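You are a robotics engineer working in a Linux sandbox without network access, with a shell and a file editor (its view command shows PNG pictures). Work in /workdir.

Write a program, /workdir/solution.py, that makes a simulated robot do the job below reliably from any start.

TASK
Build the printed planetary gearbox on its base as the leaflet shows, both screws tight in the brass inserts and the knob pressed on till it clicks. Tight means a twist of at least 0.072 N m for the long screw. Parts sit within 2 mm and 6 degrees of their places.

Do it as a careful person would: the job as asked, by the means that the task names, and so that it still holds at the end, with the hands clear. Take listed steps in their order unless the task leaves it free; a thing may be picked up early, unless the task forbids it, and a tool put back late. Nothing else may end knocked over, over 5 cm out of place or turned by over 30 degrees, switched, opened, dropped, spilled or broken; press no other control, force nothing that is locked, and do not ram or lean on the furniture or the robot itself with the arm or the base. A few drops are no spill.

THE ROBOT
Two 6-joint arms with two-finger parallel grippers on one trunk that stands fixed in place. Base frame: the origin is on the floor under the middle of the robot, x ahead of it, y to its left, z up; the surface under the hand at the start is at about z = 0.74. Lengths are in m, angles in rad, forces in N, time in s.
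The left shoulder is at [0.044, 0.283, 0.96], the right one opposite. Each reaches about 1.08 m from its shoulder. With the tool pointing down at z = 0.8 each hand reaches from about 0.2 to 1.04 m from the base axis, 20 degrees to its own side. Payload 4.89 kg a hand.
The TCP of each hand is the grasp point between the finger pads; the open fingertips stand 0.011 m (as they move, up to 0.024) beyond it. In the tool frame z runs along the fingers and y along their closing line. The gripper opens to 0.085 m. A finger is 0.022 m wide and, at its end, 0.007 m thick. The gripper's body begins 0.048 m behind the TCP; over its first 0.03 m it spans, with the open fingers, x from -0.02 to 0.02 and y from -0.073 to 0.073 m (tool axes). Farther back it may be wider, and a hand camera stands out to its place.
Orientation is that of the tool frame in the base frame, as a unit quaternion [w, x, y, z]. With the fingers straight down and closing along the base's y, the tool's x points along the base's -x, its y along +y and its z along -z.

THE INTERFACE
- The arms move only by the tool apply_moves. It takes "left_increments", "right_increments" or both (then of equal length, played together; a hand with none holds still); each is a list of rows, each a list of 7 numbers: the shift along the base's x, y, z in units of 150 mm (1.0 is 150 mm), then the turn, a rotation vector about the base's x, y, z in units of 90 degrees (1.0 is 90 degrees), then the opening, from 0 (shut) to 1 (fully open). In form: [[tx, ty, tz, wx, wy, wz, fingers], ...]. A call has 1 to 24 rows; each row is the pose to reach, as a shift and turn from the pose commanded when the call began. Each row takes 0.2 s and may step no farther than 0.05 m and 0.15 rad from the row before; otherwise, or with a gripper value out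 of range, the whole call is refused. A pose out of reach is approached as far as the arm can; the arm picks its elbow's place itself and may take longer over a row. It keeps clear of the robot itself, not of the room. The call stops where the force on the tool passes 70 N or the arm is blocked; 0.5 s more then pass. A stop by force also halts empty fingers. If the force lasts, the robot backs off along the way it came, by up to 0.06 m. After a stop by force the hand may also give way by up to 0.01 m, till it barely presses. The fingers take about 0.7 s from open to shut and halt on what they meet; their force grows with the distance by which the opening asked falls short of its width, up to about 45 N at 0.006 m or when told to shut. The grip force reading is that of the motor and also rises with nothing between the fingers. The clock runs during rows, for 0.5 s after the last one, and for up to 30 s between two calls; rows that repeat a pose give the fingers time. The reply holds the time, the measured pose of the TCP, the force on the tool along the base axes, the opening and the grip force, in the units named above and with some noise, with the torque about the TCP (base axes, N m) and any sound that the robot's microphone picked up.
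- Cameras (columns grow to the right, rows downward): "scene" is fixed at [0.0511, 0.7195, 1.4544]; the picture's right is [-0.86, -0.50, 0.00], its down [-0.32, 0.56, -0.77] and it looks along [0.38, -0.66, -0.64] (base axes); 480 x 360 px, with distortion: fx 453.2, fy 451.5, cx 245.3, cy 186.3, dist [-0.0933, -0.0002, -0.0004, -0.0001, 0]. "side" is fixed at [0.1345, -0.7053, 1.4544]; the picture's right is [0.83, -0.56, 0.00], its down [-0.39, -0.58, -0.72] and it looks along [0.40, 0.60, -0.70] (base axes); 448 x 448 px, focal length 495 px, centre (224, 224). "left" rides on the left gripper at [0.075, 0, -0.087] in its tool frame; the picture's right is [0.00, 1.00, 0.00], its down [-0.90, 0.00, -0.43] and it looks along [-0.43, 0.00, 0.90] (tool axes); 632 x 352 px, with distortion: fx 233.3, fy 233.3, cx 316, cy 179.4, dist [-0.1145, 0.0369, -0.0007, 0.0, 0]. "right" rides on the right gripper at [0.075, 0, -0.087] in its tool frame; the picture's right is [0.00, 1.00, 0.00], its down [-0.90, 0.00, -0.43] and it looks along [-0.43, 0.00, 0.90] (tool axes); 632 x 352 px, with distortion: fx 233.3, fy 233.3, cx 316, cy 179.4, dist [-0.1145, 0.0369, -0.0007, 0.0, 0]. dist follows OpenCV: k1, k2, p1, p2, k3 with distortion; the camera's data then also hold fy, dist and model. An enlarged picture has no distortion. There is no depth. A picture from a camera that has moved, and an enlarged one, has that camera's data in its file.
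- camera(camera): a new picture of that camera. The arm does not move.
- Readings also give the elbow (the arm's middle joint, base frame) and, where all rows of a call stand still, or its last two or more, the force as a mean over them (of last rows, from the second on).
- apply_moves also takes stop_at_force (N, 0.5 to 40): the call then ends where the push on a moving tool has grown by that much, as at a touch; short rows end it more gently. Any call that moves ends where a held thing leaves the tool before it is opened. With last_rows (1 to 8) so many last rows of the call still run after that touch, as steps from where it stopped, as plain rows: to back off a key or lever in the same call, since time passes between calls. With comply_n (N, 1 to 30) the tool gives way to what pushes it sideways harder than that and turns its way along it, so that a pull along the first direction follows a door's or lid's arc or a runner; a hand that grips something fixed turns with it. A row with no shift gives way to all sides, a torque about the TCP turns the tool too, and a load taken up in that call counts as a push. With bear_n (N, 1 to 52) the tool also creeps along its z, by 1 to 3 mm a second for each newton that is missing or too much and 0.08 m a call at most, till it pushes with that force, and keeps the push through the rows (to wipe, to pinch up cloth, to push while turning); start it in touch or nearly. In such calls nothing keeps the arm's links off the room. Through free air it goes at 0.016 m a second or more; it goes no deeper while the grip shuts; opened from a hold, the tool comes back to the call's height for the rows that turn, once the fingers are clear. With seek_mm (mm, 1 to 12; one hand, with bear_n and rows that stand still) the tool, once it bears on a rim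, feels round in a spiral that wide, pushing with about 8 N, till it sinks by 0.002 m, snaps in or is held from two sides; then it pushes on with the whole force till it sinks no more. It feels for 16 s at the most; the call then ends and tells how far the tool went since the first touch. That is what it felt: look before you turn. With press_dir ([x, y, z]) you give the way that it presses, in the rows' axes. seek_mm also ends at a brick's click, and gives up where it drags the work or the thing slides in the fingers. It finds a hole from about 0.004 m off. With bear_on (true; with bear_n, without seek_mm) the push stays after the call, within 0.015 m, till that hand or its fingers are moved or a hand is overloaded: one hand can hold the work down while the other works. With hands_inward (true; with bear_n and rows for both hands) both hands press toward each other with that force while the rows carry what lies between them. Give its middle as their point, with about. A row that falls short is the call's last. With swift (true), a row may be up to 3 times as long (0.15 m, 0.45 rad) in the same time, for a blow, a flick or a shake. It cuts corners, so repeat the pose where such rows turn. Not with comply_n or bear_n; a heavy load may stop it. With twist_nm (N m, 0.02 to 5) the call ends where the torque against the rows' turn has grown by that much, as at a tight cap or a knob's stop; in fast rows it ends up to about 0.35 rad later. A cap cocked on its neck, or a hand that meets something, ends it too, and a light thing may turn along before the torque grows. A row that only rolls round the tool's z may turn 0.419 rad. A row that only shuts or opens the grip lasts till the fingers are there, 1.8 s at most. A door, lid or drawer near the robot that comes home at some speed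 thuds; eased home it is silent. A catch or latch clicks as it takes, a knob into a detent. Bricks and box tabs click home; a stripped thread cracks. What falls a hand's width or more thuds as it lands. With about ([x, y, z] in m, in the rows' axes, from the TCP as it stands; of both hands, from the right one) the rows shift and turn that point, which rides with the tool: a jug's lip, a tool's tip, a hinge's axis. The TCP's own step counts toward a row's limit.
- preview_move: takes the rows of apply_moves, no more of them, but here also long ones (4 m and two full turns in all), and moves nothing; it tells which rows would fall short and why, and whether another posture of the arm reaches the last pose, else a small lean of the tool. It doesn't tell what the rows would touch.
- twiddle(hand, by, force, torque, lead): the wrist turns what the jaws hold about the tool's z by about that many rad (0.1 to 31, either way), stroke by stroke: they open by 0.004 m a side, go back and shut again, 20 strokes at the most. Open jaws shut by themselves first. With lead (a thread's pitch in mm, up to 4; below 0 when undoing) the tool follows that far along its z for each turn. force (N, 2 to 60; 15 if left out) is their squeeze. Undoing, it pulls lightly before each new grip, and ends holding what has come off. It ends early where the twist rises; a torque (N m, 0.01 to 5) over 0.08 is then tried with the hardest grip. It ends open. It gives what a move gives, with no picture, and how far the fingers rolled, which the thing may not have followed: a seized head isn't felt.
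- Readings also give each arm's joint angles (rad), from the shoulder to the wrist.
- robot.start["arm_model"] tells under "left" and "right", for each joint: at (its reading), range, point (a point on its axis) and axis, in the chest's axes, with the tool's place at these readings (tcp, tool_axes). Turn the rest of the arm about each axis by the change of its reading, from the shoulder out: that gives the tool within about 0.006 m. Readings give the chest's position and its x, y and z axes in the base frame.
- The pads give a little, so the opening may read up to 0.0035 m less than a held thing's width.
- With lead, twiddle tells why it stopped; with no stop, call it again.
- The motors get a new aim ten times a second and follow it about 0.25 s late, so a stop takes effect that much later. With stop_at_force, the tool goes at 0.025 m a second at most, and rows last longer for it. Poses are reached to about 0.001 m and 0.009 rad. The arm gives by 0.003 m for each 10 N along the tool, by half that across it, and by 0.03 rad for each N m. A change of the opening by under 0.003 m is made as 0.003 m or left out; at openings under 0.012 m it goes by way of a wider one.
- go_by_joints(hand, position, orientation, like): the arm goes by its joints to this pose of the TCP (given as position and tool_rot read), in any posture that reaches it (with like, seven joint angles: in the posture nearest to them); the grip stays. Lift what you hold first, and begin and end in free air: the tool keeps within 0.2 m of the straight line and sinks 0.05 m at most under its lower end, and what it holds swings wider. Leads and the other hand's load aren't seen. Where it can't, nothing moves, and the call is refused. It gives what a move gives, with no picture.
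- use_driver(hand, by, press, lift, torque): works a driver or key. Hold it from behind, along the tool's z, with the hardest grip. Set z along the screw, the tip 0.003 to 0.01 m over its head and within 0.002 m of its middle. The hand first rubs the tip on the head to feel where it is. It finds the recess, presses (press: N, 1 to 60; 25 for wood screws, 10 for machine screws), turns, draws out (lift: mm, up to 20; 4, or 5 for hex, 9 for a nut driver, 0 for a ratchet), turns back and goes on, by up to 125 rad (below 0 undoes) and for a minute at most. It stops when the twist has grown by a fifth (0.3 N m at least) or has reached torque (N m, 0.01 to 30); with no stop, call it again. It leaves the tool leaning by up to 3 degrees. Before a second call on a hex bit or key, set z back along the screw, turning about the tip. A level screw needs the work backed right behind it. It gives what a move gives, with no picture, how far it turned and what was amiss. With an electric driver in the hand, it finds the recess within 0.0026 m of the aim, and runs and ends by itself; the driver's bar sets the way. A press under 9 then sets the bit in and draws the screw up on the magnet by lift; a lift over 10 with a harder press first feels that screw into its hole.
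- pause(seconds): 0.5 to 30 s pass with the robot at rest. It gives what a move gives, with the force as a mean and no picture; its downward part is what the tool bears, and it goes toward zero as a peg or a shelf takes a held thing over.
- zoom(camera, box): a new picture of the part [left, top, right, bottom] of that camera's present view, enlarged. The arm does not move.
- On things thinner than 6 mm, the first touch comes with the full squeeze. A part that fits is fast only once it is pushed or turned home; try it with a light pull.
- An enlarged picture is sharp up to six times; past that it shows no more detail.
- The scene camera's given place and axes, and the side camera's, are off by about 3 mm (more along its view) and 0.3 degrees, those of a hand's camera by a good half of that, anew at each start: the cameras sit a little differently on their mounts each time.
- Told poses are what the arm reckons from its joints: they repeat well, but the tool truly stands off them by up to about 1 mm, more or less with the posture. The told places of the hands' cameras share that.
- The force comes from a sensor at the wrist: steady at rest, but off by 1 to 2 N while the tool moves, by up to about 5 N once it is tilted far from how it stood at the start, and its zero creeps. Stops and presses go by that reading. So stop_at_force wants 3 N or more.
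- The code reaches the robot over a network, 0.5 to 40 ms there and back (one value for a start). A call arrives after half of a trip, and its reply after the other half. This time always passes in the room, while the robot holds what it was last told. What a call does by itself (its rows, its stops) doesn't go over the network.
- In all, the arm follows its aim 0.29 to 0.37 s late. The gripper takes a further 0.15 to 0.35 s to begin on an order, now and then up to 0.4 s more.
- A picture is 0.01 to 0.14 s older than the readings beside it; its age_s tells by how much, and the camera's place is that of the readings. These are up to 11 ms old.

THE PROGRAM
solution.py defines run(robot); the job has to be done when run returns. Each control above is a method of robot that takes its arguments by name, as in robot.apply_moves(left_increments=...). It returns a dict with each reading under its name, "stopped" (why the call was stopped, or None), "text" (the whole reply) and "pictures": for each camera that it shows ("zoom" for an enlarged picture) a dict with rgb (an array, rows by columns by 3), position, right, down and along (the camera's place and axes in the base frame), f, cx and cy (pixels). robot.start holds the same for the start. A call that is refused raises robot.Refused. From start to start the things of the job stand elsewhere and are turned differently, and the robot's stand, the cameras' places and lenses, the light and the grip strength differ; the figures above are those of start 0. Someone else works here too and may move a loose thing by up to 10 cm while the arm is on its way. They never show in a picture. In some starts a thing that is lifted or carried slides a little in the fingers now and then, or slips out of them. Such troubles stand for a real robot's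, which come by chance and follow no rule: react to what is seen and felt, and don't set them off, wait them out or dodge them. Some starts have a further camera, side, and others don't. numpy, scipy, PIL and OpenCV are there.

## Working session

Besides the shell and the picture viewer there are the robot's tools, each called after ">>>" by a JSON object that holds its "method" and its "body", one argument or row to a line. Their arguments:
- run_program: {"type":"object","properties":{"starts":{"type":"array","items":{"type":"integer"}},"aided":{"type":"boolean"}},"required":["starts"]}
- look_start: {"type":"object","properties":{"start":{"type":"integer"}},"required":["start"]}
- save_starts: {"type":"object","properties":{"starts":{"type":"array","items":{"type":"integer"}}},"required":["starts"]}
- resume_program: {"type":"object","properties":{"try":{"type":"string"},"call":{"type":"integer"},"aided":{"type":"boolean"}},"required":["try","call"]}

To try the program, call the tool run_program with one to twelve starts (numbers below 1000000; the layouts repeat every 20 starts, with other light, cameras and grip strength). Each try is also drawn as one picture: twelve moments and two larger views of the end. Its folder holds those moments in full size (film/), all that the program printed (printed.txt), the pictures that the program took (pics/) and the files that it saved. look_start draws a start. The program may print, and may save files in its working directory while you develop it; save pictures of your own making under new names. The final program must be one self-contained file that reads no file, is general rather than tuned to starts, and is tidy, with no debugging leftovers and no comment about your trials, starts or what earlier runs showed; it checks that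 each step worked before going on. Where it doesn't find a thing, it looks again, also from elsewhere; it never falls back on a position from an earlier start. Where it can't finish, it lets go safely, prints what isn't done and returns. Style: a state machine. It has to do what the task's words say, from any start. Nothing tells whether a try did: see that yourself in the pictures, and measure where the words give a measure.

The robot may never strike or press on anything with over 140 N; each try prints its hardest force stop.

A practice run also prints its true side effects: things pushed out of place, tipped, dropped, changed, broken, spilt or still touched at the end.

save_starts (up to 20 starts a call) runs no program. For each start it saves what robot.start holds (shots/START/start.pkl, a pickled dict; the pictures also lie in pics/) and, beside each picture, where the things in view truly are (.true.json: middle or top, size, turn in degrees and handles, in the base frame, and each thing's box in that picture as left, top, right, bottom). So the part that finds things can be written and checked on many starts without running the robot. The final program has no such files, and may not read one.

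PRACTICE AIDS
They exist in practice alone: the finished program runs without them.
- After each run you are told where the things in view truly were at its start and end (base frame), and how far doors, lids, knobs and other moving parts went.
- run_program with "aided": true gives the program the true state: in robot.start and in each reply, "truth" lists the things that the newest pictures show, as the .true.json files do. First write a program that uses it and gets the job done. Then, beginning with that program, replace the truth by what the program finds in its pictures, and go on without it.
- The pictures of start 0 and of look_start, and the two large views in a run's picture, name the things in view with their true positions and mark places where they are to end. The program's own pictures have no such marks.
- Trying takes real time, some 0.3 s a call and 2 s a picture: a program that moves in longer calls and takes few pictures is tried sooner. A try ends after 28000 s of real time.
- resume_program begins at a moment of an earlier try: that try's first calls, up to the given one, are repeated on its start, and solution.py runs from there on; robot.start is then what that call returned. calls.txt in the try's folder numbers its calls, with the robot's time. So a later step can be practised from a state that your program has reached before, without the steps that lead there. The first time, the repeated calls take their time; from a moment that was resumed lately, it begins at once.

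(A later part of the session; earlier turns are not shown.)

```bash
cd /workdir; cat src/d_view.py src/e_survey.py
```

```text
# ---------------------------------------------------------------- measuring in pictures

def sample(image, pixels):
    """The image at these places, NaN outside it."""
    flat = pixels.reshape(-1, 2).astype(np.float32)
    padded = np.vstack([flat, np.zeros((-len(flat) % 512, 2), np.float32)]).reshape(-1, 512, 2)
    values = cv2.remap(image, padded, None, cv2.INTER_LINEAR, borderValue=(np.nan,) * 4)
    return values.reshape(-1, *image.shape[2:])[:len(flat)].reshape(pixels.shape[:-1] + image.shape[2:])


def contrast(inside, outside, look, level):
    difference = (inside - outside) / (level[..., None] + 15)
    plain = np.sqrt((difference ** 2).mean(-1))
    return np.nan_to_num(np.where(look.any(-1), (difference * look).sum(-1), plain))


def camera_pose(picture):
    axes = np.column_stack([picture["right"], picture["down"], picture["along"]])
    return pose(picture["position"], Rotation.from_matrix(axes).as_matrix())


class View:
    """An enlarged picture with the place of its camera and the blinds: shapes that block the sight."""

    def __init__(self, picture, told, mount, blinds=()):
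        self.told = told
        self.told_focal = picture["f"]
        self.centre = np.array([picture["cx"], picture["cy"]]) - 0.5
        self.rgb = np.asarray(picture["rgb"])
        self.blinds = list(blinds)
        self.softened = {}
        self.correct(mount)

    def correct(self, mount):
        """Applies the camera's true seat on the hand: shift, turn and change of focal length."""
        self.camera = self.told @ pose(mount[:3], turn(mount[3:6]))
        self.eye = self.camera[:3, 3]
        self.focal = self.told_focal * (1 + mount[6])

    def image(self, blur=0.8):
        blur = max(round(blur * 2) / 2, 0.8)
        if blur not in self.softened:
            self.softened = {blur: cv2.GaussianBlur(self.rgb.astype(np.float32), (0, 0), blur)}
        return self.softened[blur]

    def project(self, points):
        local = (points - self.eye) @ self.camera[:3, :3]
        return local[..., :2] / np.maximum(local[..., 2:], 0.01) * self.focal + self.centre

    def scale(self, point):
        """Pixels to the metre at a point."""
        return self.focal / max((point - self.eye) @ self.camera[:3, 2], 0.01)

    def shows(self, points, margin=3):
        pixels = self.project(points)
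        inside = ((pixels > margin) & (pixels < np.array(self.rgb.shape[1::-1]) - margin)).all(-1)
        for shape, place in self.blinds:
            back = inverse(place)
            inside &= ~shape.hides(carry(back, points), carry(back, self.eye))
        return inside

    def edges(self, shape, place):
        """The shape's edges in sight: own points, outward directions in the picture, looks."""
        rows = shape.edges(carry(inverse(place), self.eye))
        rows = rows[self.shows(carry(place, rows[:, :3]))]
        pixels, along, out = (self.project(carry(place, rows[:, :3] + 1e-4 * step))
                              for step in (0, rows[:, 3:6], rows[:, 6:9]))
        normals = unit(along - pixels)[:, ::-1] * (1, -1)
        normals *= np.sign(((out - pixels) * normals).sum(1) + 1e-12)[:, None]
        return rows[:, :3], normals, rows[:, 9:]

    def match(self, shape, place, reach):
        """Looks for each edge within reach (pixels): own points, normals, pixels, weights."""
        points, normals, looks = self.edges(shape, place)
        if len(points) == 0:
            return points, normals, normals, np.zeros(0)
        pixels = self.project(carry(place, points))
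        steps = np.arange(-np.ceil(reach) - 1.5, np.ceil(reach) + 1.6, 0.5)
        profile = sample(self.image(), pixels[:, None] + normals[:, None] * steps[:, None])
        level = np.nan_to_num(profile).mean((1, 2))[:, None]
        strength = contrast(profile[:, :-4], profile[:, 4:], looks[:, None], level)
        before, peak, after, steps = strength[:, :-2], strength[:, 1:-1], strength[:, 2:], steps[3:-3]
        merit = np.sqrt(np.maximum(peak, 0)) * ((peak >= before) & (peak > after))
        merit *= np.exp(-(steps / reach) ** 2 / 2)
        best = np.arange(len(points)), merit.argmax(1)
        before, peak, after = before[best], peak[best], after[best]
        offset = steps[best[1]] + (before - after) / np.minimum(4 * (before - 2 * peak + after), -1e-6)
        weights = np.clip((peak - 0.025) / 0.05, 0, 1) * (merit[best] > 0)
        return points, normals, pixels + normals * np.clip(offset, -reach, reach)[:, None], weights


def scan(shape, views, places, offsets, step):
    """How well the edges show for each of the places, shifted by each of the offsets."""
    scores = np.full((len(views), len(places), len(offsets)), np.nan)
    for i, view in enumerate(views):
        gap = max(0.7 * step * view.scale(places[0][:3, 3]), 1.0)
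        image = view.image(0.6 * gap)
        for j, place in enumerate(places):
            points, normals, looks = view.edges(shape, place)
            if len(points) < 12:
                continue
            pixels = view.project(carry(place, points) + offsets[:, None])
            inside, outside = sample(image, pixels - gap * normals), sample(image, pixels + gap * normals)
            strength = contrast(inside, outside, looks, (inside + outside).mean(-1) / 2)
            scores[i, j] = np.tanh(strength / 0.2).mean(1)
    return np.nansum(scores, 0) / np.maximum(np.isfinite(scores).sum(0), 1)


def grid(reach, step):
    line = np.arange(-round(reach / step), round(reach / step) + 1) * step
    return np.array([(x, y, 0) for x in line for y in line if np.hypot(x, y) <= reach + step / 2])


def best_of(shape, views, places, offsets, step, count=1):
    """The best shift for each of the best places."""
    scores = scan(shape, views, places, offsets, step)
    return [pose(offsets[scores[j].argmax()]) @ places[j] for j in np.argsort(-scores.max(1))[:count]]


def fit(shape, views, place, doubt, reach=1.5 * MM, prior=None, pivot=(0, 0, 0)):
    """Moves the shape onto its edges. Returns its pose and the share of edges that agree.

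    doubt says how far (three shifts of the pivot, three turns) it may lie from the prior pose.
    """
    prior = place if prior is None else prior
    stiffness = 1 / np.maximum(doubt, 1e-7) ** 2
    for fraction in (1, 0.6, 0.35, 0.2, 0.1, 0):
        reaches = [max(fraction * reach * view.scale(place[:3, 3]), 1.8) for view in views]
        matches = [view.match(shape, place, r) for view, r in zip(views, reaches)]
        for _ in range(4):
            centre = carry(place, pivot)
            away = np.r_[centre - carry(prior, pivot), turn_vector(place @ inverse(prior))]
            normal, pull = np.diag(stiffness), stiffness * away
            for view, r, (points, normals, pixels, weights) in zip(views, reaches, matches):
                world = carry(place, points)
                seen = view.project(world)
                errors = ((seen - pixels) * normals).sum(1)
                slopes = np.column_stack([((view.project(world + axis) - seen) * normals).sum(1) / 1e-5
                                          for axis in np.eye(3) * 1e-5])
                slopes = np.hstack([slopes, np.cross(world - centre, slopes)])
                weights = weights / (1 + (errors / (0.3 * r)) ** 2) ** 2
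                normal += slopes.T @ (slopes * weights[:, None])
                pull = pull + slopes.T @ (errors * weights)
            change = -np.linalg.solve(normal, pull)
            place = pose(centre + change[:3], turn(change[3:])) @ pose(-centre) @ place
    agree = []
    for view, (points, normals, pixels, weights) in zip(views, matches):
        errors = ((view.project(carry(place, points)) - pixels) * normals).sum(1)
        allowed = max(0.6, 0.15 * MM * view.scale(place[:3, 3]))
        agree.append(weights * (np.abs(errors) < min(allowed, 1.5)))
    agree = np.concatenate(agree)
    return place, agree.sum() / max(len(agree), 20)


def doubts(level=0.0, height=0.0, tilt=0.0, yaw=0.0):
    return np.array([level * MM, level * MM, height * MM, tilt, tilt, yaw])


def locate(kind, views, place, doubt, reach=6 * MM, shape=None):
    """Searches around a pose, then fits. Returns the pose and the share of edges that agree."""
    shape = shape or kind.shape
    span = min(kind.period / 2, 2 * doubt[5])
    places = [place @ spin(angle) for angle in np.linspace(-span, span, 1 + 2 * int(span / 0.07))]
    step = max(reach / 8, 0.6 * MM)
    starts = [place] + best_of(shape, views, places, grid(reach, step), step, 2)
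    return max((fit(shape, views, start, doubt, 1.5 * step, pivot=kind.middle) for start in starts),
               key=lambda result: result[1])


def calibrate(views, place):
    """Finds the camera's true seat on the hand from views of the base. Returns it with the base's pose."""
    def unpack(values):
        for view in views:
            view.correct(values[:7])
        return pose(values[7:10]) @ place @ spin(values[10])

    def errors(values):
        base = unpack(values)
        return np.concatenate([((view.project(carry(base, points)) - pixels) * normals).sum(1) * weights
                               for view, (points, normals, pixels, weights) in zip(views, matches)]
                              + [values[:7] / 0.003])

    values = np.zeros(11)
    for _ in range(2):
        base = unpack(values)
        matches = [view.match(BASE.shape, locate(BASE, [view], base, doubts(5, 5, 0.01, 0.03))[0], 1.8)
                   for view in views]
        values = least_squares(errors, values, loss="soft_l1", f_scale=0.5, x_scale=1e-3).x
    return values[:7], unpack(values)


# ---------------------------------------------------------------- finding things on the table

# Ranges of brightness, red against green and blue against green, as logarithms against the table's.
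COLOURS = {
    "table": ((-1.2, 0.7), (-0.10, 0.09), (-0.12, 0.09)),
    "yellow": ((-0.8, 1), (0.1, 0.5), (-2, -0.42)),
    "wood": ((-0.3, 1.2), (0.15, 0.6), (-0.6, -0.05)),
    "orange": ((-1, 1), (0.5, 1.2), (-1.2, -0.2)),
    "red": ((-1.5, 1), (0.5, 2), (-0.18, 0.35)),
    "teal": ((-1.2, 1), (-1.2, -0.17), (0, 0.35)),
    "blue": ((-1.2, 1), (-1.2, -0.05), (0.45, 2)),
    "grey": ((-0.7, 0.6), (0.03, 0.33), (0.06, 0.35)),
    "pale": ((-0.4, 1.5), (0.06, 0.3), (0, 0.3)),
    "dim": ((-4, -0.15), (-0.1, 0.45), (-0.15, 0.5)),
    "black": ((-4, -0.6), (-0.15, 0.45), (-0.05, 0.5)),
}
AREA = np.array([[0.10, -0.70], [0.90, 0.65]])


def area_points(cell, height):
    x, y = np.meshgrid(*(np.arange(low, high, cell) for low, high in AREA.T), indexing="ij")
    return np.dstack([x, y, np.full_like(x, height)])


def ring_kernel(inner, outer, cell):
    line = np.arange(-int(outer / cell), int(outer / cell) + 1) * cell
    radius = np.hypot(*np.meshgrid(line, line))
    kernel = ((radius >= inner) & (radius <= outer)).astype(np.float32)
    return kernel / kernel.sum()


def rest_poses(kind, rest, point):
    """The poses in which a thing may lie, in one of its ways, with its middle over a point."""
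    tilt, height = rest
    step = np.radians(20 if tilt else 4 if kind.period > 3 else 9)
    headings = np.arange(0, 2 * np.pi, step) if tilt else [0]
    spins = np.arange(0, kind.period - 1e-6, step) if kind.period else [0]
    return [shift(point[0], point[1], TABLE + height * MM) @ spin(heading)
            @ pose(rotation=turn([0, np.radians(tilt), 0])) @ spin(angle) @ pose(-kind.middle)
            for heading in headings for angle in spins]


class Survey:
    """A set of pictures of the table from above."""

    CELL = 1.5 * MM

    def __init__(self, views):
        self.views = views
        bare = area_points(0.01, TABLE)[15:45, 40:100]
        pixels = np.vstack([sample(view.image(), view.project(bare)).reshape(-1, 3) for view in views])
        table = np.nanmedian(pixels, axis=0)
        self.colours = []
        for view in views:
            red, green, blue = np.log((view.image() + 4) / (table + 4)).transpose(2, 0, 1)
            tones = np.dstack([(red + green + blue) / 3, red - green, blue - green])
            masks = {name: cv2.inRange(tones, *np.array(ranges, float).T) > 0
                     for name, ranges in COLOURS.items()}
            self.colours.append(dict(masks, light=tones[..., 0].copy(), all=np.ones(red.shape, bool)))

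    def colour(self, index, name, pixels):
        return sample(self.colours[index][name].astype(np.float32), pixels)

    def nearest(self, point, count=3):
        views = [view for view in self.views if view.shows(point[None], 12)[0]]
        return sorted(views, key=lambda view: np.linalg.norm(view.eye - point))[:count]

    def spots(self, kind, count):
        """The places that look most like the kind's mark."""
        height, rings = kind.mark[:2]
        points = area_points(self.CELL, TABLE + height * MM)
        marks = []
        for index, view in enumerate(self.views):
            pixels, mark = view.project(points), 0
            for name, inner, outer, weight in rings:
                seen = self.colour(index, name, pixels)
                kernel = ring_kernel(inner * MM, outer * MM, self.CELL)
                mark = mark + weight * cv2.filter2D(np.nan_to_num(seen), -1, kernel)
            marks.append(np.where(np.isnan(seen), 0, mark))
        mark = np.sort(marks, axis=0)[-2:].mean(0)
        spots, least = [], max(0.12, 0.4 * mark.max())
        while len(spots) < count and mark.max() > least:
            row, column = np.unravel_index(mark.argmax(), mark.shape)
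            spots.append((points[row, column], mark.max()))
            cv2.circle(mark, (int(column), int(row)), int(max(12 * MM, kind.width / 2) / self.CELL), 0, -1)
        return spots

    def measure(self, kind, poses, reach=4.5 * MM):
        """The pose near one of these that suits the pictures best, and the share of edges that agree."""
        views = self.nearest(carry(poses[0], UP * kind.height))
        if not views:
            return poses[0], 0.0
        doubt = doubts(5, 2, 0.2 if tilt_of(poses[0]) > 0.1 else 0, 0.2 if kind.period else 0)
        starts = best_of(kind.shape, views, poses, grid(reach, 1.5 * MM), 1.5 * MM, 2)
        return max((fit(kind.shape, views, start, doubt, 2.5 * MM, pivot=kind.middle) for start in starts),
                   key=lambda result: result[1])

    def find(self, kind, count):
        """The likeliest poses of things of a kind, the best first, each with its merit."""
        offset = shift(*(-MM * np.array(kind.mark[2]))) if len(kind.mark) > 2 else np.eye(4)
        found = []
        for spot, mark in self.spots(kind, count + 3):
            best, merit = None, -1.0
            for rest in kind.rests:
                if rest[0] and (merit > 0.45 or not kind.period):
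                    continue
                place, share = self.measure(kind, [p @ offset for p in rest_poses(kind, rest, spot)])
                if share > merit:
                    best, merit = place, share
            found.append((best, merit + 0.4 * min(mark, 1)))
        kept = []
        for place, merit in sorted(found, key=lambda result: -result[1]):
            if all(apart(place, other) > 12 * MM for other, _ in kept):
                kept.append((place, merit))
        return kept
```

```bash
cd /workdir; cat src/f_hand.py src/g_room.py
```

```text
# ---------------------------------------------------------------- the hands

DOWN = pose(rotation=np.diag([-1.0, 1.0, -1.0]))
FULL_WIDTH = 0.085


class Trouble(Exception):
    """Something did not go as planned."""


class Slipped(Trouble):
    """The held thing has left the fingers."""


def tip_length(width):
    """How far the fingertips stand beyond the TCP at this opening."""
    return np.sqrt(0.0575 ** 2 - (width / 2 - 0.0055) ** 2) - 0.033


def pointing_down(position, yaw=0.0):
    return pose(position) @ spin(yaw) @ DOWN


def finger_shape(width):
    """The fingers as they block the camera's sight, in the tool's frame."""
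    half, tip = width / 2 / MM, tip_length(width) / MM
    shape = Shape()
    for side in (-1, 1):
        shape.box(11.5, 4.2, tip - 38, tip + 0.5, (0, side * (half + 3.5)))
        shape.box(9, 4, tip - 38, tip - 5, (0, side * (half + 10)))
        shape.box(18, 16, tip - 70, tip - 37, (0, side * (half + 14)))
    return shape


def hand_points(width):
    """Points on the hand's surface in the tool's frame, each with the relative margin it needs."""
    half, tip = width / 2, tip_length(width)
    rows = [(x, half + y, tip, 1) for x in np.linspace(-0.011, 0.011, 6) for y in (0, 0.0035, 0.007)]
    rows += [(x, half + 0.013, tip - 0.006, 1) for x in np.linspace(-0.008, 0.008, 5)]
    rows += [(x, half + y, tip - 0.02, 1) for x in (-0.011, 0, 0.011) for y in (0, 0.007, 0.014)]
    rows += [(x, half + y, tip - 0.04, 1.5) for x in (-0.016, 0, 0.016) for y in (0, 0.012, 0.025)]
    rows += [(x, y, -0.048, 2) for x in (-0.02, 0, 0.02) for y in (0.01, 0.035)]
    rows += [(x, 0.07, -0.07 + 0.45 * width, 2) for x in (-0.013, 0.013)]
    rows += [(x, y, -0.074, 2) for x in (-0.062, -0.04, 0.065, 0.085) for y in (0.005, 0.023)]
    rows += [(0.102, y, -0.088, 2) for y in (0.005, 0.023)]
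    rows += [(0.04 * np.cos(a), 0.04 * np.sin(a), z, 2) for a in (0.3, 1.1, 2.0, 2.8) for z in (-0.095, -0.19)]
    rows = np.array(rows)
    return np.vstack([rows, rows * (1, -1, 1, 1)])


class Hand:
    """One arm with its gripper and its camera."""

    def __init__(self, robot, name):
        self.robot, self.name = robot, name
        self.side = 1 if name == "left" else -1
        self.read(robot.start)
        self.aim, self.opening = self.tool, FULL_WIDTH
        self.shoulder = np.add(robot.start["chest position"], robot.start["arm_model"][name]["point"][0])
        self.lens = robot.start["pictures"][name]
        self.seat = inverse(self.tool) @ camera_pose(self.lens)
        self.mount = np.zeros(7)

    def read(self, reply):
        w, x, y, z = reply[self.name + "_tool_rot"]
        self.tool = pose(reply[self.name + "_position"], Rotation.from_quat([x, y, z, w]).as_matrix())
        self.width = reply[self.name + "_width"]
        self.force = np.array(reply.get(self.name + "_mean force", reply[self.name + "_force"]))
        self.text = reply["text"]

    def heading(self, tool):
        """The tool's yaw, counted so that it runs through the wrist's range without a jump."""
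        middle = -0.5 * self.side
        return middle + wrap(yaw_of(tool @ DOWN) - middle)

    def wrist(self, tool):
        """For a tool pose: the arm's pan, the direction across its plane and its first wrist joint."""
        centre = carry(tool, -0.242 * UP)
        x, y, _ = centre - self.shoulder
        pan = np.arctan2(y, x) + self.side * np.arcsin(min(0.134 / np.hypot(x, y), 1))
        across = np.array([-np.sin(pan), np.cos(pan), 0])
        return pan, across, centre - 0.1 * unit(np.cross(tool[:3, 2], across))

    def reaches(self, tool):
        pan, across, joint = self.wrist(tool)
        out, up = (joint - self.shoulder) @ np.cross(across, UP), joint[2] - self.shoulder[2]
        return (0.135 < np.hypot(out, up) < 0.805 and out > 0.03 and abs(tool[:3, 2] @ across) < 0.85
                and abs(self.heading(tool) - pan) < 2.7)

    def body(self, tool, width):
        """Points on the hand and the wrist's housings for a tool pose, with their relative margins."""
        rows = hand_points(width)
        _, across, joint = self.wrist(tool)
        housing = [(*(joint + self.side * s * across + r * np.cross(across, UP) - 0.043 * UP), 2)
                   for s in np.linspace(-0.03, 0.17, 7) for r in (-0.025, 0.025)]
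        return np.vstack([np.column_stack([carry(tool, rows[:, :3]), rows[:, 3]]), housing])

    def line(self, start, goal, step=0.04):
        """Poses from one tool pose to another, at most a step apart."""
        yaws = np.array([self.heading(start), self.heading(goal)])
        leans = np.array([swing(-start[:3, 2]), swing(-goal[:3, 2])])
        places = np.array([start[:3, 3], goal[:3, 3]])
        angle = abs(yaws[1] - yaws[0]) + np.linalg.norm(leans[1] - leans[0])
        count = max(1, int(np.ceil(max(np.linalg.norm(places[1] - places[0]) / step, angle / 0.135))))
        return [pose(mix @ places, turn(mix @ leans)) @ spin(mix @ yaws) @ DOWN
                for mix in np.linspace((1, 0), (0, 1), count + 1)[1:]]

    def play(self, poses, **options):
        """Moves the tool through the poses. Returns whether it got through without a stop."""
        for first in range(0, len(poses), 24):
            batch = poses[first:first + 24]
            rows = [[*((p[:3, 3] - self.aim[:3, 3]) / 0.15), *(turn_vector(p @ inverse(self.aim)) / (np.pi / 2)),
                     self.opening / FULL_WIDTH] for p in batch]
            reply = self.robot.apply_moves(**{self.name + "_increments": np.array(rows).tolist()}, **options)
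            self.read(reply)
            short = np.linalg.norm(self.tool[:3, 3] - batch[-1][:3, 3]) > 8 * MM
            self.aim = self.tool if reply["stopped"] or short else batch[-1]
            if reply["stopped"] and "held thing" in reply["stopped"]:
                raise Slipped("it left the fingers")
            if reply["stopped"] or short:
                return False
        return True

    def go(self, *goals, step=0.04, **options):
        """Moves along straight lines through the goals and comes to rest."""
        poses = [self.aim]
        for goal in goals:
            poses += self.line(poses[-1], goal, step)
        return self.play(poses[1:] + poses[-1:] * 2, **options)

    def set_fingers(self, width):
        self.opening = min(width, FULL_WIDTH)
        self.play([self.aim] * 3)

    def settle(self, goal, point, tolerance, tries=6):
        """Nudges the tool until a point of its frame stands, seen from above, where the goal has it."""
        wanted = carry(goal, point)
        for attempt in range(tries):
            error = wanted - carry(self.tool, point)
            if np.hypot(*error[:2]) < tolerance * (1 + attempt / 6):
                return
            aim = pose(0.7 * error) @ self.aim
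            self.play([shift(z=2 * MM) @ aim, aim, aim, aim])

    def look(self, point, span, blinds=()):
        """An enlarged picture around a point that is about the span high there."""
        lens, (rows, columns) = self.lens, self.lens["rgb"].shape[:2]
        x, y, depth = carry(inverse(self.tool @ self.seat), point)
        square = (x * x + y * y) / depth ** 2
        focal = lens["f"] * (1 + np.dot(lens.get("dist", (0, 0))[:2], (square, square ** 2)))
        zoom = np.clip(rows * depth / (span * lens["f"]), 1.3, 6)
        half = np.array([columns, rows]) / zoom / 2
        middle = np.clip(np.array([x, y]) / depth * focal + (lens["cx"], lens["cy"]), half, (columns, rows) - half)
        picture = self.robot.zoom(camera=self.name, box=[*(middle - half).tolist(), *(middle + half).tolist()])
        picture = picture["pictures"]["zoom"]
        told = pose(self.tool[:3, 3], camera_pose(picture)[:3, :3]) @ pose(-inverse(self.seat)[:3, 3])
        return View(picture, told, self.mount, [(finger_shape(self.width), self.tool), *blinds])


# ---------------------------------------------------------------- keeping clear

class Thing:
    def __init__(self, kind, place):
        self.kind, self.place = kind, place

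    @property
    def middle(self):
        return carry(self.place, self.kind.middle)

    @property
    def top(self):
        return carry(self.place, UP * self.kind.height)

    @property
    def blind(self):
        return self.kind.shape, self.place


class Room:
    """Heights over the table: of the known things, and a cautious guess for whatever else is seen."""

    CELL = 1 * MM
    RADII = np.repeat([0, 1, 2, 3, 4.5, 6, 8, 10], 10) * MM
    STENCIL = RADII[:, None] * np.array([(np.cos(a), np.sin(a)) for a in np.arange(80) * 0.64])

    def __init__(self, survey, things):
        points = area_points(self.CELL, TABLE)
        bare = np.zeros(points.shape[:2], np.uint8)
        for index, view in enumerate(survey.views):
            bare |= np.nan_to_num(survey.colour(index, "table", view.project(points))) > 0.5
        bare = cv2.morphologyEx(bare, cv2.MORPH_OPEN, np.ones((5, 5)))
        _, labels, stats, _ = cv2.connectedComponentsWithStats(bare)
        top = np.argwhere(labels == 1 + stats[1:, cv2.CC_STAT_AREA].argmax())[:, ::-1]
        table = np.zeros_like(bare)
        cv2.fillConvexPoly(table, cv2.convexHull(np.vstack([top, top + (0, len(bare))]).astype(np.int32)), 1)
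        self.other = np.zeros(bare.shape, np.float32)
        known = cv2.dilate(self.heights(things), np.ones((13, 13))) > 0
        inside = cv2.distanceTransform(table & (1 - bare) & ~known, cv2.DIST_L2, 3) * self.CELL
        self.other = np.where(inside > 2 * MM, TABLE + np.minimum(3 * inside, 0.26), 0).astype(np.float32)

    def heights(self, things):
        heights = self.other.copy()
        for thing in things:
            for hull in thing.kind.shape.hulls():
                points = carry(thing.place, hull)
                cells = np.round((points[:, :2] - AREA[0]) / self.CELL).astype(np.int32)
                low = np.maximum(cells.min(0), 0)
                patch = heights[low[0]:max(cells[:, 0].max() + 1, 0), low[1]:max(cells[:, 1].max() + 1, 0)]
                if patch.size:
                    solid = np.zeros(patch.shape, np.float32)
                    cv2.fillConvexPoly(solid, cv2.convexHull((cells - low)[:, ::-1].copy()), points[:, 2].max())
                    np.maximum(patch, solid, out=patch)
        return heights

    def clearance(self, heights, rows):
        """How far (to 12 mm) the points could shift sideways without touching; below 0 if they touch."""
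        margin = rows[:, 3:]
        spots = rows[:, None, :2] + self.STENCIL * margin[..., None]
        cells = np.clip(np.round((spots - AREA[0]) / self.CELL).astype(int), 0, np.array(heights.shape) - 1)
        ground = np.maximum(heights[cells[..., 0], cells[..., 1]], TABLE)
        hits = ground > rows[:, 2:3] - (margin - 1) * 6 * MM
        if hits[:, 0].any():
            return -hits[:, 0].sum() * MM
        return self.RADII[hits.any(0)].min() if hits.any() else 12 * MM
```

```bash
cd /workdir; cat src/h_build.py; cat dev/wrap.py; cat solution.py
```

```text
# ---------------------------------------------------------------- the job

class Step:
    """One part to build in.

    seat: height (mm) of its lower end over the table when it is home
    entry: how far (mm) above its seat it may first touch
    spot: where (mm) it stands on the base, or the number of a carrier's pin
    twist: how far (rad) it may be turned to and fro to make it go in
    """

    def __init__(self, name, kind, seat, entry, spot=(0, 0), twist=0.0):
        self.name, self.kind, self.spot, self.twist = name, kind, spot, twist
        self.seat, self.entry = seat * MM, entry * MM


def planets(stage, seat):
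    return [Step(f"planet {pin + 1} of stage {stage}", PLANET, seat, 11, pin) for pin in range(3)]


STEPS = [
    Step("the bearing in the base", BEARING, 26, 4),
    Step("the output carrier", OUTPUT_CARRIER, 17, 16),
    *planets(1, 41),
    *(Step(f"dowel {n + 1}", DOWEL, 6, 24, spot) for n, spot in enumerate(DOWEL_HOLES)),
    Step("the lower ring", RING, 30, 54, twist=0.02),
    Step("the middle carrier", MIDDLE_CARRIER, 41, 12, twist=0.25),
    *planets(2, 62),
    Step("the upper ring", RING, 54, 30, twist=0.02),
    Step("the sun gear", SUN, 62, 12, twist=0.25),
    Step("the cover", COVER, 78, 26, twist=0.02),
    Step("the bearing in the cover", BEARING, 82, 22),
    *(Step(f"screw {n + 1}", SCREW, 29, 57, spot) for n, spot in enumerate(INSERTS)),
    Step("the knob", KNOB, 92, 12),
]
SURVEY_STATIONS = [(x, y) for x, way in ((0.575, 1), (0.335, -1)) for y in (-0.48, -0.25, 0.0, 0.2)[::way]]
HOVER = 0.075


class Builder:
    """The state machine. Each state is a method that returns the name of the next state."""

    def __init__(self, robot):
        self.robot = robot
        self.left, self.right = Hand(robot, "left"), Hand(robot, "right")
        self.hand = self.right
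        self.base = None
        self.fixtures = {}   # the rack, the board, the driver and its block
        self.loose = []      # parts that wait to be built in
        self.built = []      # parts that are home
        self.room = None
        self.index = 0
        self.part = None     # the part being worked on
        self.grasp = None    # its pose in the tool's frame while it is held
        self.goal = None

    @property
    def step(self):
        return STEPS[self.index]

    # ------------------------------------------------------------ getting about

    def things(self):
        return [self.base, *self.fixtures.values(), *self.loose, *self.built]

    def heights(self, without=None):
        return self.room.heights([thing for thing in self.things() if thing is not without])

    def clearance(self, heights, hand, tool, width):
        rows = hand.body(tool, width)
        if self.grasp is not None:
            held = carry(tool @ self.grasp, np.vstack(self.part.kind.shape.hulls()))
            rows = np.vstack([rows, np.column_stack([held, np.full(len(held), 2)])])
        return self.room.clearance(heights, rows)

    def travel(self, goal):
        """Takes the hand up, across and down to a pose, as low as is clear of everything."""
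        hand, heights = self.hand, self.heights(self.part if self.grasp is not None else None)
        lowest = max(hand.aim[2, 3], goal[2, 3])
        for level in [lowest, *np.arange(lowest + 0.03, 1.15, 0.03)]:
            ends = [shift(z=level - end[2, 3]) @ end for end in (hand.aim, goal)]
            if all(self.clearance(heights, hand, tool, hand.width) >= 8 * MM for tool in hand.line(*ends, 0.02)):
                break
        if not hand.go(*ends, goal, step=0.04 if self.grasp is None else 0.025):
            raise Trouble("the hand did not get to its place")

    def clear_above(self, tool):
        """The pose, raised until the hand is well clear there."""
        heights = self.heights(self.part if self.grasp is not None else None)
        while tool[2, 3] < 1.1 and self.clearance(heights, self.hand, tool, self.hand.width) < 8 * MM:
            tool = shift(z=0.015) @ tool
        return tool

    def look_down(self, point, yaw, span, blinds=()):
        """A picture from straight above a point, or as nearly so as the arm reaches."""
        hand = self.hand
        height = max(point[2] + 0.085, 0.86)
        tools = [self.clear_above(pointing_down((*point[:2], height), yaw) @ shift(x, y))
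                 for x, y in ((-0.075, 0), (-0.04, 0.05), (-0.04, -0.05), (0, 0.06), (0, -0.06), (0.04, 0))]
        self.travel(min(tools, key=lambda tool: (not hand.reaches(tool), tool[2, 3] > tools[0][2, 3] - 0.04
                                                 and tool is not tools[0])))
        return hand.look(point, span, blinds)

    def park(self, hand):
        raised = shift(z=max(1.13 - hand.aim[2, 3], 0)) @ hand.aim
        hand.go(raised, pointing_down((0.35, 0.68 * hand.side, 1.15)))

    def use(self, hand):
        if hand is not self.hand:
            self.park(self.hand)
            self.hand = hand

    # ------------------------------------------------------------ learning the table

    def take_survey(self):
        self.use(self.right)
        hand, views = self.hand, []
        hand.go(shift(z=1.12 - hand.aim[2, 3]) @ hand.aim)
        for x, y in SURVEY_STATIONS:
            hand.go(pointing_down((x, y, 1.12)))
            views.append(hand.look(np.array([x + 0.006, y, TABLE]), 0.43))
        return Survey(views)

    def take_stock(self, survey):
        """Notes where the fixtures and the parts still to be built in are."""
        for kind in (RACK, DRIVER):
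            self.fixtures[kind] = Thing(kind, survey.find(kind, 1)[0][0])
        foot = shift(*self.fixtures[DRIVER].top[:2], TABLE)
        turns = [foot @ spin(angle) for angle in np.arange(0, np.pi, 0.06)]
        self.fixtures[BLOCK] = Thing(BLOCK, survey.measure(BLOCK, turns, 6 * MM)[0])
        self.loose = []
        for kind in (BEARING, OUTPUT_CARRIER, MIDDLE_CARRIER, PLANET, RING, SUN, COVER, KNOB):
            count = sum(step.kind is kind for step in STEPS[self.index:])
            if count:
                self.loose += [Thing(kind, place) for place, _ in survey.find(kind, count)[:count]]
        rack = self.fixtures[RACK].place
        self.loose += [Thing(kind, rack @ shift(x * MM, 0, 6 * MM))
                       for kind, x in zip((DOWEL, DOWEL, SCREW, SCREW), RACK_SLOTS)]
        bearing = next(thing for thing in self.loose if thing.kind is BEARING)
        boards = [shift(*bearing.top[:2], TABLE) @ spin(angle) @ shift(62 * MM, side * 28 * MM)
                  for angle in np.arange(0, 2 * np.pi, 0.05) for side in (-1, 1)]
        self.fixtures[BOARD] = Thing(BOARD, survey.measure(BOARD, boards, 1.5 * MM)[0])
        self.room = Room(survey, self.things())

    def start(self):
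        self.right.go(shift(z=1.12 - self.right.aim[2, 3]) @ self.right.aim)
        self.park(self.left)
        survey = self.take_survey()
        self.base = Thing(BASE, survey.find(BASE, 1)[0][0])
        self.take_stock(survey)
        return "calibrate"

    def calibrate(self):
        """Finds out how each hand's camera truly sits, from views of the base."""
        first = self.base.place
        for hand in (self.left, self.right):
            self.use(hand)
            views = []
            for yaw, back, height in ((0, -0.075, 0.90), (0, 0.02, 0.86), (0.7, 0, 0.95), (1.4, -0.06, 0.87),
                                      (-1.0, 0, 0.87)):
                tool = pointing_down((*first[:2, 3], height), -hand.side * yaw) @ shift(back)
                self.travel(self.clear_above(tool))
                views.append(hand.look(self.base.top, 0.1))
            hand.mount, self.base.place = calibrate(views, first)
            hand.base = self.base.place
        return "choose"

    # ------------------------------------------------------------ taking a part

    def grip_width(self, kind):
        return max(kind.width + (12 if kind.period else 8) * MM, 14 * MM)

    def grasps(self, thing):
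        """Tool poses that would grip the thing, each with how far (rad) it leans against its axis."""
        kind, place = thing.kind, thing.place
        if kind.period == np.pi / 2:
            frames = [place @ spin(k * np.pi / 2) for k in range(4)]
        elif tilt_of(place) > 0.12:
            level = pose(place[:3, 3], turn(swing(place[:3, 2])))
            frames = [level @ spin(np.arctan2(place[1, 2], place[0, 2]) + k * np.pi + extra)
                      for k in range(2) for extra in (0, -0.3, 0.3)]
        else:
            frames = [pose(place[:3, 3]) @ spin(angle) for angle in np.arange(24) * np.pi / 12]
        for frame, lean in itertools.product(frames, (0, -0.15, 0.15, -0.3, 0.3)):
            back = tip_length(kind.width) - (kind.middle[2] - kind.tips) + 6 * MM * abs(lean)
            yield frame @ pose(kind.middle, turn([0, lean, 0])) @ DOWN @ shift(z=-back), abs(lean)

    def best_grasp(self, thing, hands):
        """The cost, hand and tool pose of the best way to grip a thing."""
        heights, width, options = self.heights(thing), self.grip_width(thing.kind), []
        for (tool, lean), hand in itertools.product(self.grasps(thing), hands):
            if hand.reaches(tool) and hand.reaches(tool @ shift(z=-HOVER)):
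                room = min(self.clearance(heights, hand, tool @ shift(z=-back), width) for back in (0, 0.03))
                cost = (12 * lean + 0.5 * abs(hand.heading(tool) + 0.3 * hand.side) + (hand is not self.right)
                        + (20 - room / MM if room <= 0 else 12 * MM / room))
                options.append((cost, hand, tool))
        return min(options, key=lambda option: option[0], default=(np.inf, None, None))

    def choose(self):
        if self.index == len(STEPS):
            return "finish"
        parts = [thing for thing in self.loose if thing.kind is self.step.kind]
        plans = [(*self.best_grasp(thing, (self.left, self.right)), thing) for thing in parts]
        _, hand, self.approach, self.part = min(plans, key=lambda plan: plan[0] + 3 * (plan[1] is not self.hand))
        self.use(hand)
        return "pick"

    def pick(self):
        hand, part, kind = self.hand, self.part, self.part.kind
        hand.opening = self.grip_width(kind)
        blinds = [self.fixtures[RACK].blind] if kind in (DOWEL, SCREW) else []
        span = kind.width * 1.4 + 0.03
        views = [self.look_down(part.top, hand.heading(self.approach), span, blinds)]
        self.travel(self.approach @ shift(z=-HOVER))
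        views.append(hand.look(part.middle, span + kind.height / 3, blinds))
        doubt = doubts(5, 3, 0.01 if blinds else 0.3, 0.1 if kind.period else 0)
        place, share = locate(kind, views, part.place, doubt)
        if share < kind.sure:
            raise Trouble("the part is not where it was")
        part.place = upright(place @ pose(kind.middle)) @ pose(-kind.middle) if tilt_of(place) < 0.1 else place
        tool = min((tool for tool, _ in self.grasps(part)),
                   key=lambda tool: np.linalg.norm(turn_vector(tool @ inverse(self.approach))))
        near = tool @ shift(z=-(kind.height - kind.tips + 4 * MM))
        hand.go(near)
        hand.settle(near, UP * tip_length(kind.width), 0.5 * MM)
        if not hand.go(shift(*(hand.aim - near)[:2, 3]) @ tool, step=3 * MM, stop_at_force=5):
            raise Trouble("the fingers met something")
        hand.set_fingers(0)
        if not -4 * MM < hand.width - kind.width < 2 * MM:
            raise Trouble("the fingers did not close on the part")
        self.grasp = inverse(hand.tool) @ part.place
        self.grasp[1, 3] -= carry(self.grasp, kind.middle)[1]
        hand.go(shift(z=0.04) @ hand.aim, step=8 * MM)
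        hand.go(shift(z=0.035) @ hand.aim, step=0.02)
        self.measure_grasp()
        return "carry"

    def measure_grasp(self):
        """Measures how the part sits in the fingers."""
        hand, kind = self.hand, self.part.kind
        held = hand.tool @ self.grasp
        view = hand.look(carry(held, UP * kind.height / 2), kind.width * 1.1 + kind.height * 0.7 + 0.015)
        place, share = fit(kind.shape, [view], held, doubts(1, 0.3, 0.03, 0.1 if kind.period else 0),
                           pivot=kind.middle)
        self.grasp = inverse(hand.tool) @ place

    # ------------------------------------------------------------ building it in

    def last(self, *kinds):
        return next((thing for thing in reversed(self.built) if thing.kind in kinds), None)

    def stack_shape(self):
        """The base with those of its parts that cannot turn or shift on it."""
        shape, back = BASE.shape, inverse(self.base.place)
        for thing in self.built:
            offset = carry(back, thing.place[:3, 3])
            if thing.kind in (BEARING, RING, COVER):
                shape = shape.plus(thing.kind.shape, offset * UP)
            elif thing.kind in (OUTPUT_CARRIER, MIDDLE_CARRIER):
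                shape = shape.plus(Shape().cylinder(23, 16, 35), offset * UP)
        return shape

    def move_stack(self, place):
        change = place @ inverse(self.base.place)
        for thing in (self.base, *self.built):
            thing.place = change @ thing.place

    def seat_of(self, step):
        if step.kind is PLANET:
            carrier_place = self.last(OUTPUT_CARRIER, MIDDLE_CARRIER).place
            x, y, _ = carry(carrier_place, np.r_[PINS[step.spot], 0] * MM)
            return shift(x, y, self.base.place[2, 3] + step.seat)
        return self.base.place @ shift(step.spot[0] * MM, step.spot[1] * MM, step.seat)

    def measure_stack(self, yaw):
        """Looks at the gearbox from above and brings its pose and that of its top carrier up to date."""
        self.move_stack(shift(z=(self.hand.base - self.base.place)[2, 3]) @ self.base.place)
        centre = carry(self.base.place, UP * (self.step.seat + self.step.entry))
        view = self.look_down(centre, yaw, 0.09)
        place, share = locate(BASE, [view], self.base.place, doubts(3, 0.1, 0, 0.02), shape=self.stack_shape())
        if share < 0.3:
            raise Trouble("the gearbox is not where it was")
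        self.move_stack(place)
        if self.step.kind is PLANET:
            top = self.last(OUTPUT_CARRIER, MIDDLE_CARRIER)
            shape = top.kind.shape
            for pin in range(self.step.spot):
                shape = shape.plus(PLANET.shape, np.r_[PINS[pin], 0] * MM + UP * (top.kind.height - 11 * MM))
            top.place, share = locate(top.kind, [view], top.place, doubts(2, 0.1, 0.002, 0.5), 2 * MM, shape)
            for pin in range(self.step.spot):
                self.built[pin - self.step.spot].place = self.seat_of(STEPS[self.index - self.step.spot + pin])

    def best_goal(self):
        """The part's pose at its seat, turned the way that leaves the hand the most room."""
        hand, kind, seat = self.hand, self.part.kind, self.seat_of(self.step)
        heights, options = self.heights(self.part), []
        for angle in np.arange(0, 2 * np.pi, np.pi / 2 if kind.period == np.pi / 2 else np.pi / 24):
            goal = seat @ spin(angle)
            tool = goal @ inverse(self.grasp)
            if hand.reaches(tool) and hand.reaches(shift(z=0.1) @ tool):
                room = self.room.clearance(heights, hand.body(shift(z=0.5 * MM) @ tool, self.free_width()))
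                cost = 0.5 * abs(hand.heading(tool) + 0.3 * hand.side) + (20 - room / MM if room <= 0 else 12 * MM / room)
                if kind is MIDDLE_CARRIER:
                    cost += 8 * abs(wrap(angle - np.pi / 4, np.pi / 3))
                if kind is OUTPUT_CARRIER:
                    cost += 8 * abs(wrap(angle - np.pi / 4 - np.pi / 6, np.pi / 3))
                options.append((cost, goal))
        return min(options, key=lambda option: option[0])[1]

    def free_width(self):
        return max(self.part.kind.width + 5 * MM, 12.5 * MM)

    def carry(self):
        hand, step = self.hand, self.step
        self.measure_stack(hand.heading(self.best_goal() @ inverse(self.grasp)))
        self.goal = self.best_goal()
        self.travel(self.clear_above(shift(z=step.entry + 0.03) @ self.goal @ inverse(self.grasp)))
        self.measure_grasp()
        return "insert"

    def height_left(self):
        return (self.hand.tool @ self.grasp - self.goal)[2, 3]

    def insert(self):
        hand, step, kind = self.hand, self.step, self.part.kind
        above = shift(z=step.entry + 3 * MM) @ self.goal @ inverse(self.grasp)
        hand.go(above, step=0.02)
        hand.settle(above, self.grasp[:3, 3], 0.25 * MM)
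        home = shift(z=-step.entry - 4.5 * MM) @ hand.aim
        for attempt in range(5):
            hand.go(home, step=1.2 * MM, stop_at_force=5)
            left = self.height_left()
            if left < 1.0 * MM:
                return "release"
            radius = (0.6 + 0.3 * attempt) * MM
            press = shift(z=hand.tool[2, 3] - 0.8 * MM - home[2, 3]) @ home
            pivot = pose((press @ self.grasp)[:3, 3])
            hand.play([shift(*(radius * np.sin(t / 2) * np.array([np.cos(2 * t + attempt), np.sin(2 * t + attempt)])))
                       @ pivot @ spin(step.twist * np.sin(t)) @ inverse(pivot) @ press
                       for t in np.linspace(0, 2 * np.pi, 24)])
        raise Trouble("it did not go in")

    def release(self):
        hand = self.hand
        self.part.place, self.grasp = self.goal, None
        hand.set_fingers(self.free_width())
        hand.go(shift(z=0.03) @ hand.aim, step=8 * MM)
        hand.go(shift(z=0.03) @ hand.aim)
        return "check"

    def check(self):
        hand, part, kind = self.hand, self.part, self.part.kind
        view = hand.look(part.top, kind.width * 1.3 + 0.03, [thing.blind for thing in (self.base, *self.built)])
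        place, share = locate(kind, [view], part.place, doubts(0.3, 3, 0.02, 0.3 if kind.period else 0), 2 * MM)
        self.loose.remove(part)
        self.built.append(part)
        self.index += 1
        return "choose"

    def finish(self):
        self.park(self.hand)
        return None

    def run(self, state="start"):
        while state:
            state = getattr(self, state)()


def run(robot):
    Builder(robot).run()
"""dev wrapper: logs calls and fits, saves overlays and the state at every transition"""
import sys, os, time, pickle, traceback, io, copyreg
sys.path.insert(0,'/workdir/dev')
import dv; from dv import G, np, cv2, show, overlay, mont
class Proxy:
    def __init__(s,robot,n=0): s._r=robot; s.n=n; s.start=robot.start; s.Refused=robot.Refused; s.t=0
    def __getattr__(s,name):
        f=getattr(s._r,name)
        def call(**k):
            r=f(**k); s.n+=1; s.t=r.get('t',s.t)
            extra=[l for l in r['text'].split('\n') if l and not l.startswith(('t:','left','right','chest'))]
            if name!='zoom' and extra: print('      #%d %s: %s'%(s.n,name,' | '.join(extra)[:400]))
            return r
        return call
KINDS={v.name:v for v in vars(G).values() if isinstance(v,G.Kind)}
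class Pick(pickle.Pickler):
    def persistent_id(s,o):
        if isinstance(o,Proxy): return 'robot'
        if isinstance(o,G.Kind): return 'kind:'+o.name
        if isinstance(o,G.Room):
            if not hasattr(o,'_file'):
                o._file='room%d.pkl'%s.n; pickle.dump({k:v for k,v in vars(o).items()},open(o._file,'wb'))
            return 'room:'+o._file
def unpick(path,robot):
    class U(pickle.Unpickler):
        def persistent_load(s,p):
            if p=='robot': return robot
            if p.startswith('kind:'): return KINDS[p[5:]]
            r=G.Room.__new__(G.Room); r.__dict__.update(pickle.load(open(os.path.join(os.path.dirname(path),p[5:]),'rb'))); del r._file; return r
    return U(open(path,'rb')).load()
def instrument(R,verbose=1):
    shots=[]; depth=[0]
    def logged(name,fn,get):
        def f(*a,**k):
            depth[0]+=1
            try: out=fn(*a,**k)
            finally: depth[0]-=1
            if depth[0]==0:
                shape,views,place=get(a,k); caller=sys._getframe(1).f_code.co_name
                d=(out[0][:3,3]-place[:3,3])*1e3
                print('    %-14s #%d %s share %.2f  moved %5.2f %5.2f %5.2f'%(caller,R.n,show(out[0]),out[1],*d))
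                for v in views[-2:]:
                    im=overlay(v,shape,out[0],crop=250); cv2.putText(im,'%d %s %.2f'%(R.n,caller[:13],out[1]),(2,12),0,0.42,(0,255,255),1,cv2.LINE_AA); shots.append(im)
            return out
        return f
    def quiet(fn):
        def f(*a,**k):
            depth[0]+=1
            try: return fn(*a,**k)
            finally: depth[0]-=1
        return f
    G.fit=logged('fit',G.fit,lambda a,k:(a[0],a[1],a[2]))
    G.locate=logged('locate',G.locate,lambda a,k:(k.get('shape') or (a[5] if len(a)>5 else a[0].shape),a[1],a[2]))
    G.calibrate=quiet(G.calibrate); G.Survey.measure=quiet(G.Survey.measure)
    play=G.Hand.play
    def logplay(s,poses,**o):
        ok=False
        try:
            ok=play(s,poses,**o); return ok
        finally:
            f=sys._getframe(1); names=[]
            while f and len(names)<2 and f.f_code.co_filename.endswith('_all.py'): names.append(f.f_code.co_name); f=f.f_back
            if verbose>1 or (verbose and (o or not ok or 'travel' not in names)) :
                e=(s.tool[:3,3]-poses[-1][:3,3])*1e3
                print('      %-20s #%d %s %s err %5.1f %5.1f %5.1f F %5.1f %5.1f %5.1f w %.1f %s'%('<'.join(names),R.n,s.name[0],show(s.tool@G.DOWN),*e,*s.force,s.width*1e3,'' if ok else 'STOP'))
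    G.Hand.play=logplay
    return shots
def main(robot,resume=None,stop=None,verbose=1,hook=None):
    out=sys.stdout; sys.stdout=open('log.txt','w',buffering=1); err=''
    R=Proxy(robot); shots=instrument(R,verbose); t0=time.time(); c0=time.process_time()
    if resume:
        state,B,R.n=unpick(resume,R)
    else: state,B='start',G.Builder(R)
    if hook: state=hook(B,state) or state
    for name,fn in list(vars(G.Builder).items()):
        if name in STATES:
            def mk(name,fn):
                def f(self):
                    if stop and stop(self,name): raise KeyboardInterrupt
                    with open('state%04d.pkl'%R.n,'wb') as fh:
                        p=Pick(fh); p.n=R.n; p.dump((name,self,R.n))
                    print('== %s [%s] call %d t=%.0f real %.0f'%(name,G.STEPS[min(self.index,len(G.STEPS)-1)].name,R.n,R.t,time.time()-t0))
                    out=fn(self)
                    if name in('start','calibrate'):
                        if name=='start':
                            for t in self.things(): print('   ',t.kind.name,show(t.place))
                        else: print('    mounts',self.left.mount*1e3,self.right.mount*1e3,show(self.left.base),show(self.right.base))
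                    return out
                return f
            setattr(G.Builder,name,mk(name,fn))
    try: B.run(state)
    except KeyboardInterrupt: print('stopped as asked')
    except Exception as e: traceback.print_exc(file=sys.stdout); err=repr(e)[:150]
    for k in range(0,len(shots),30): mont(shots[k:k+30],'fits%d.jpg'%(k//30),6)
    msg='END index %d calls %d real %.0f cpu %.0f %s'%(B.index,R.n,time.time()-t0,time.process_time()-c0,err)
    print(msg); sys.stdout=out; print(msg)
STATES={'start','calibrate','choose','pick','carry','insert','release','check','finish'}
import sys; sys.path.insert(0,'/workdir/dev')
import wrap
def run(robot):
    wrap.main(robot,stop=lambda B,s:B.index>=2)
```

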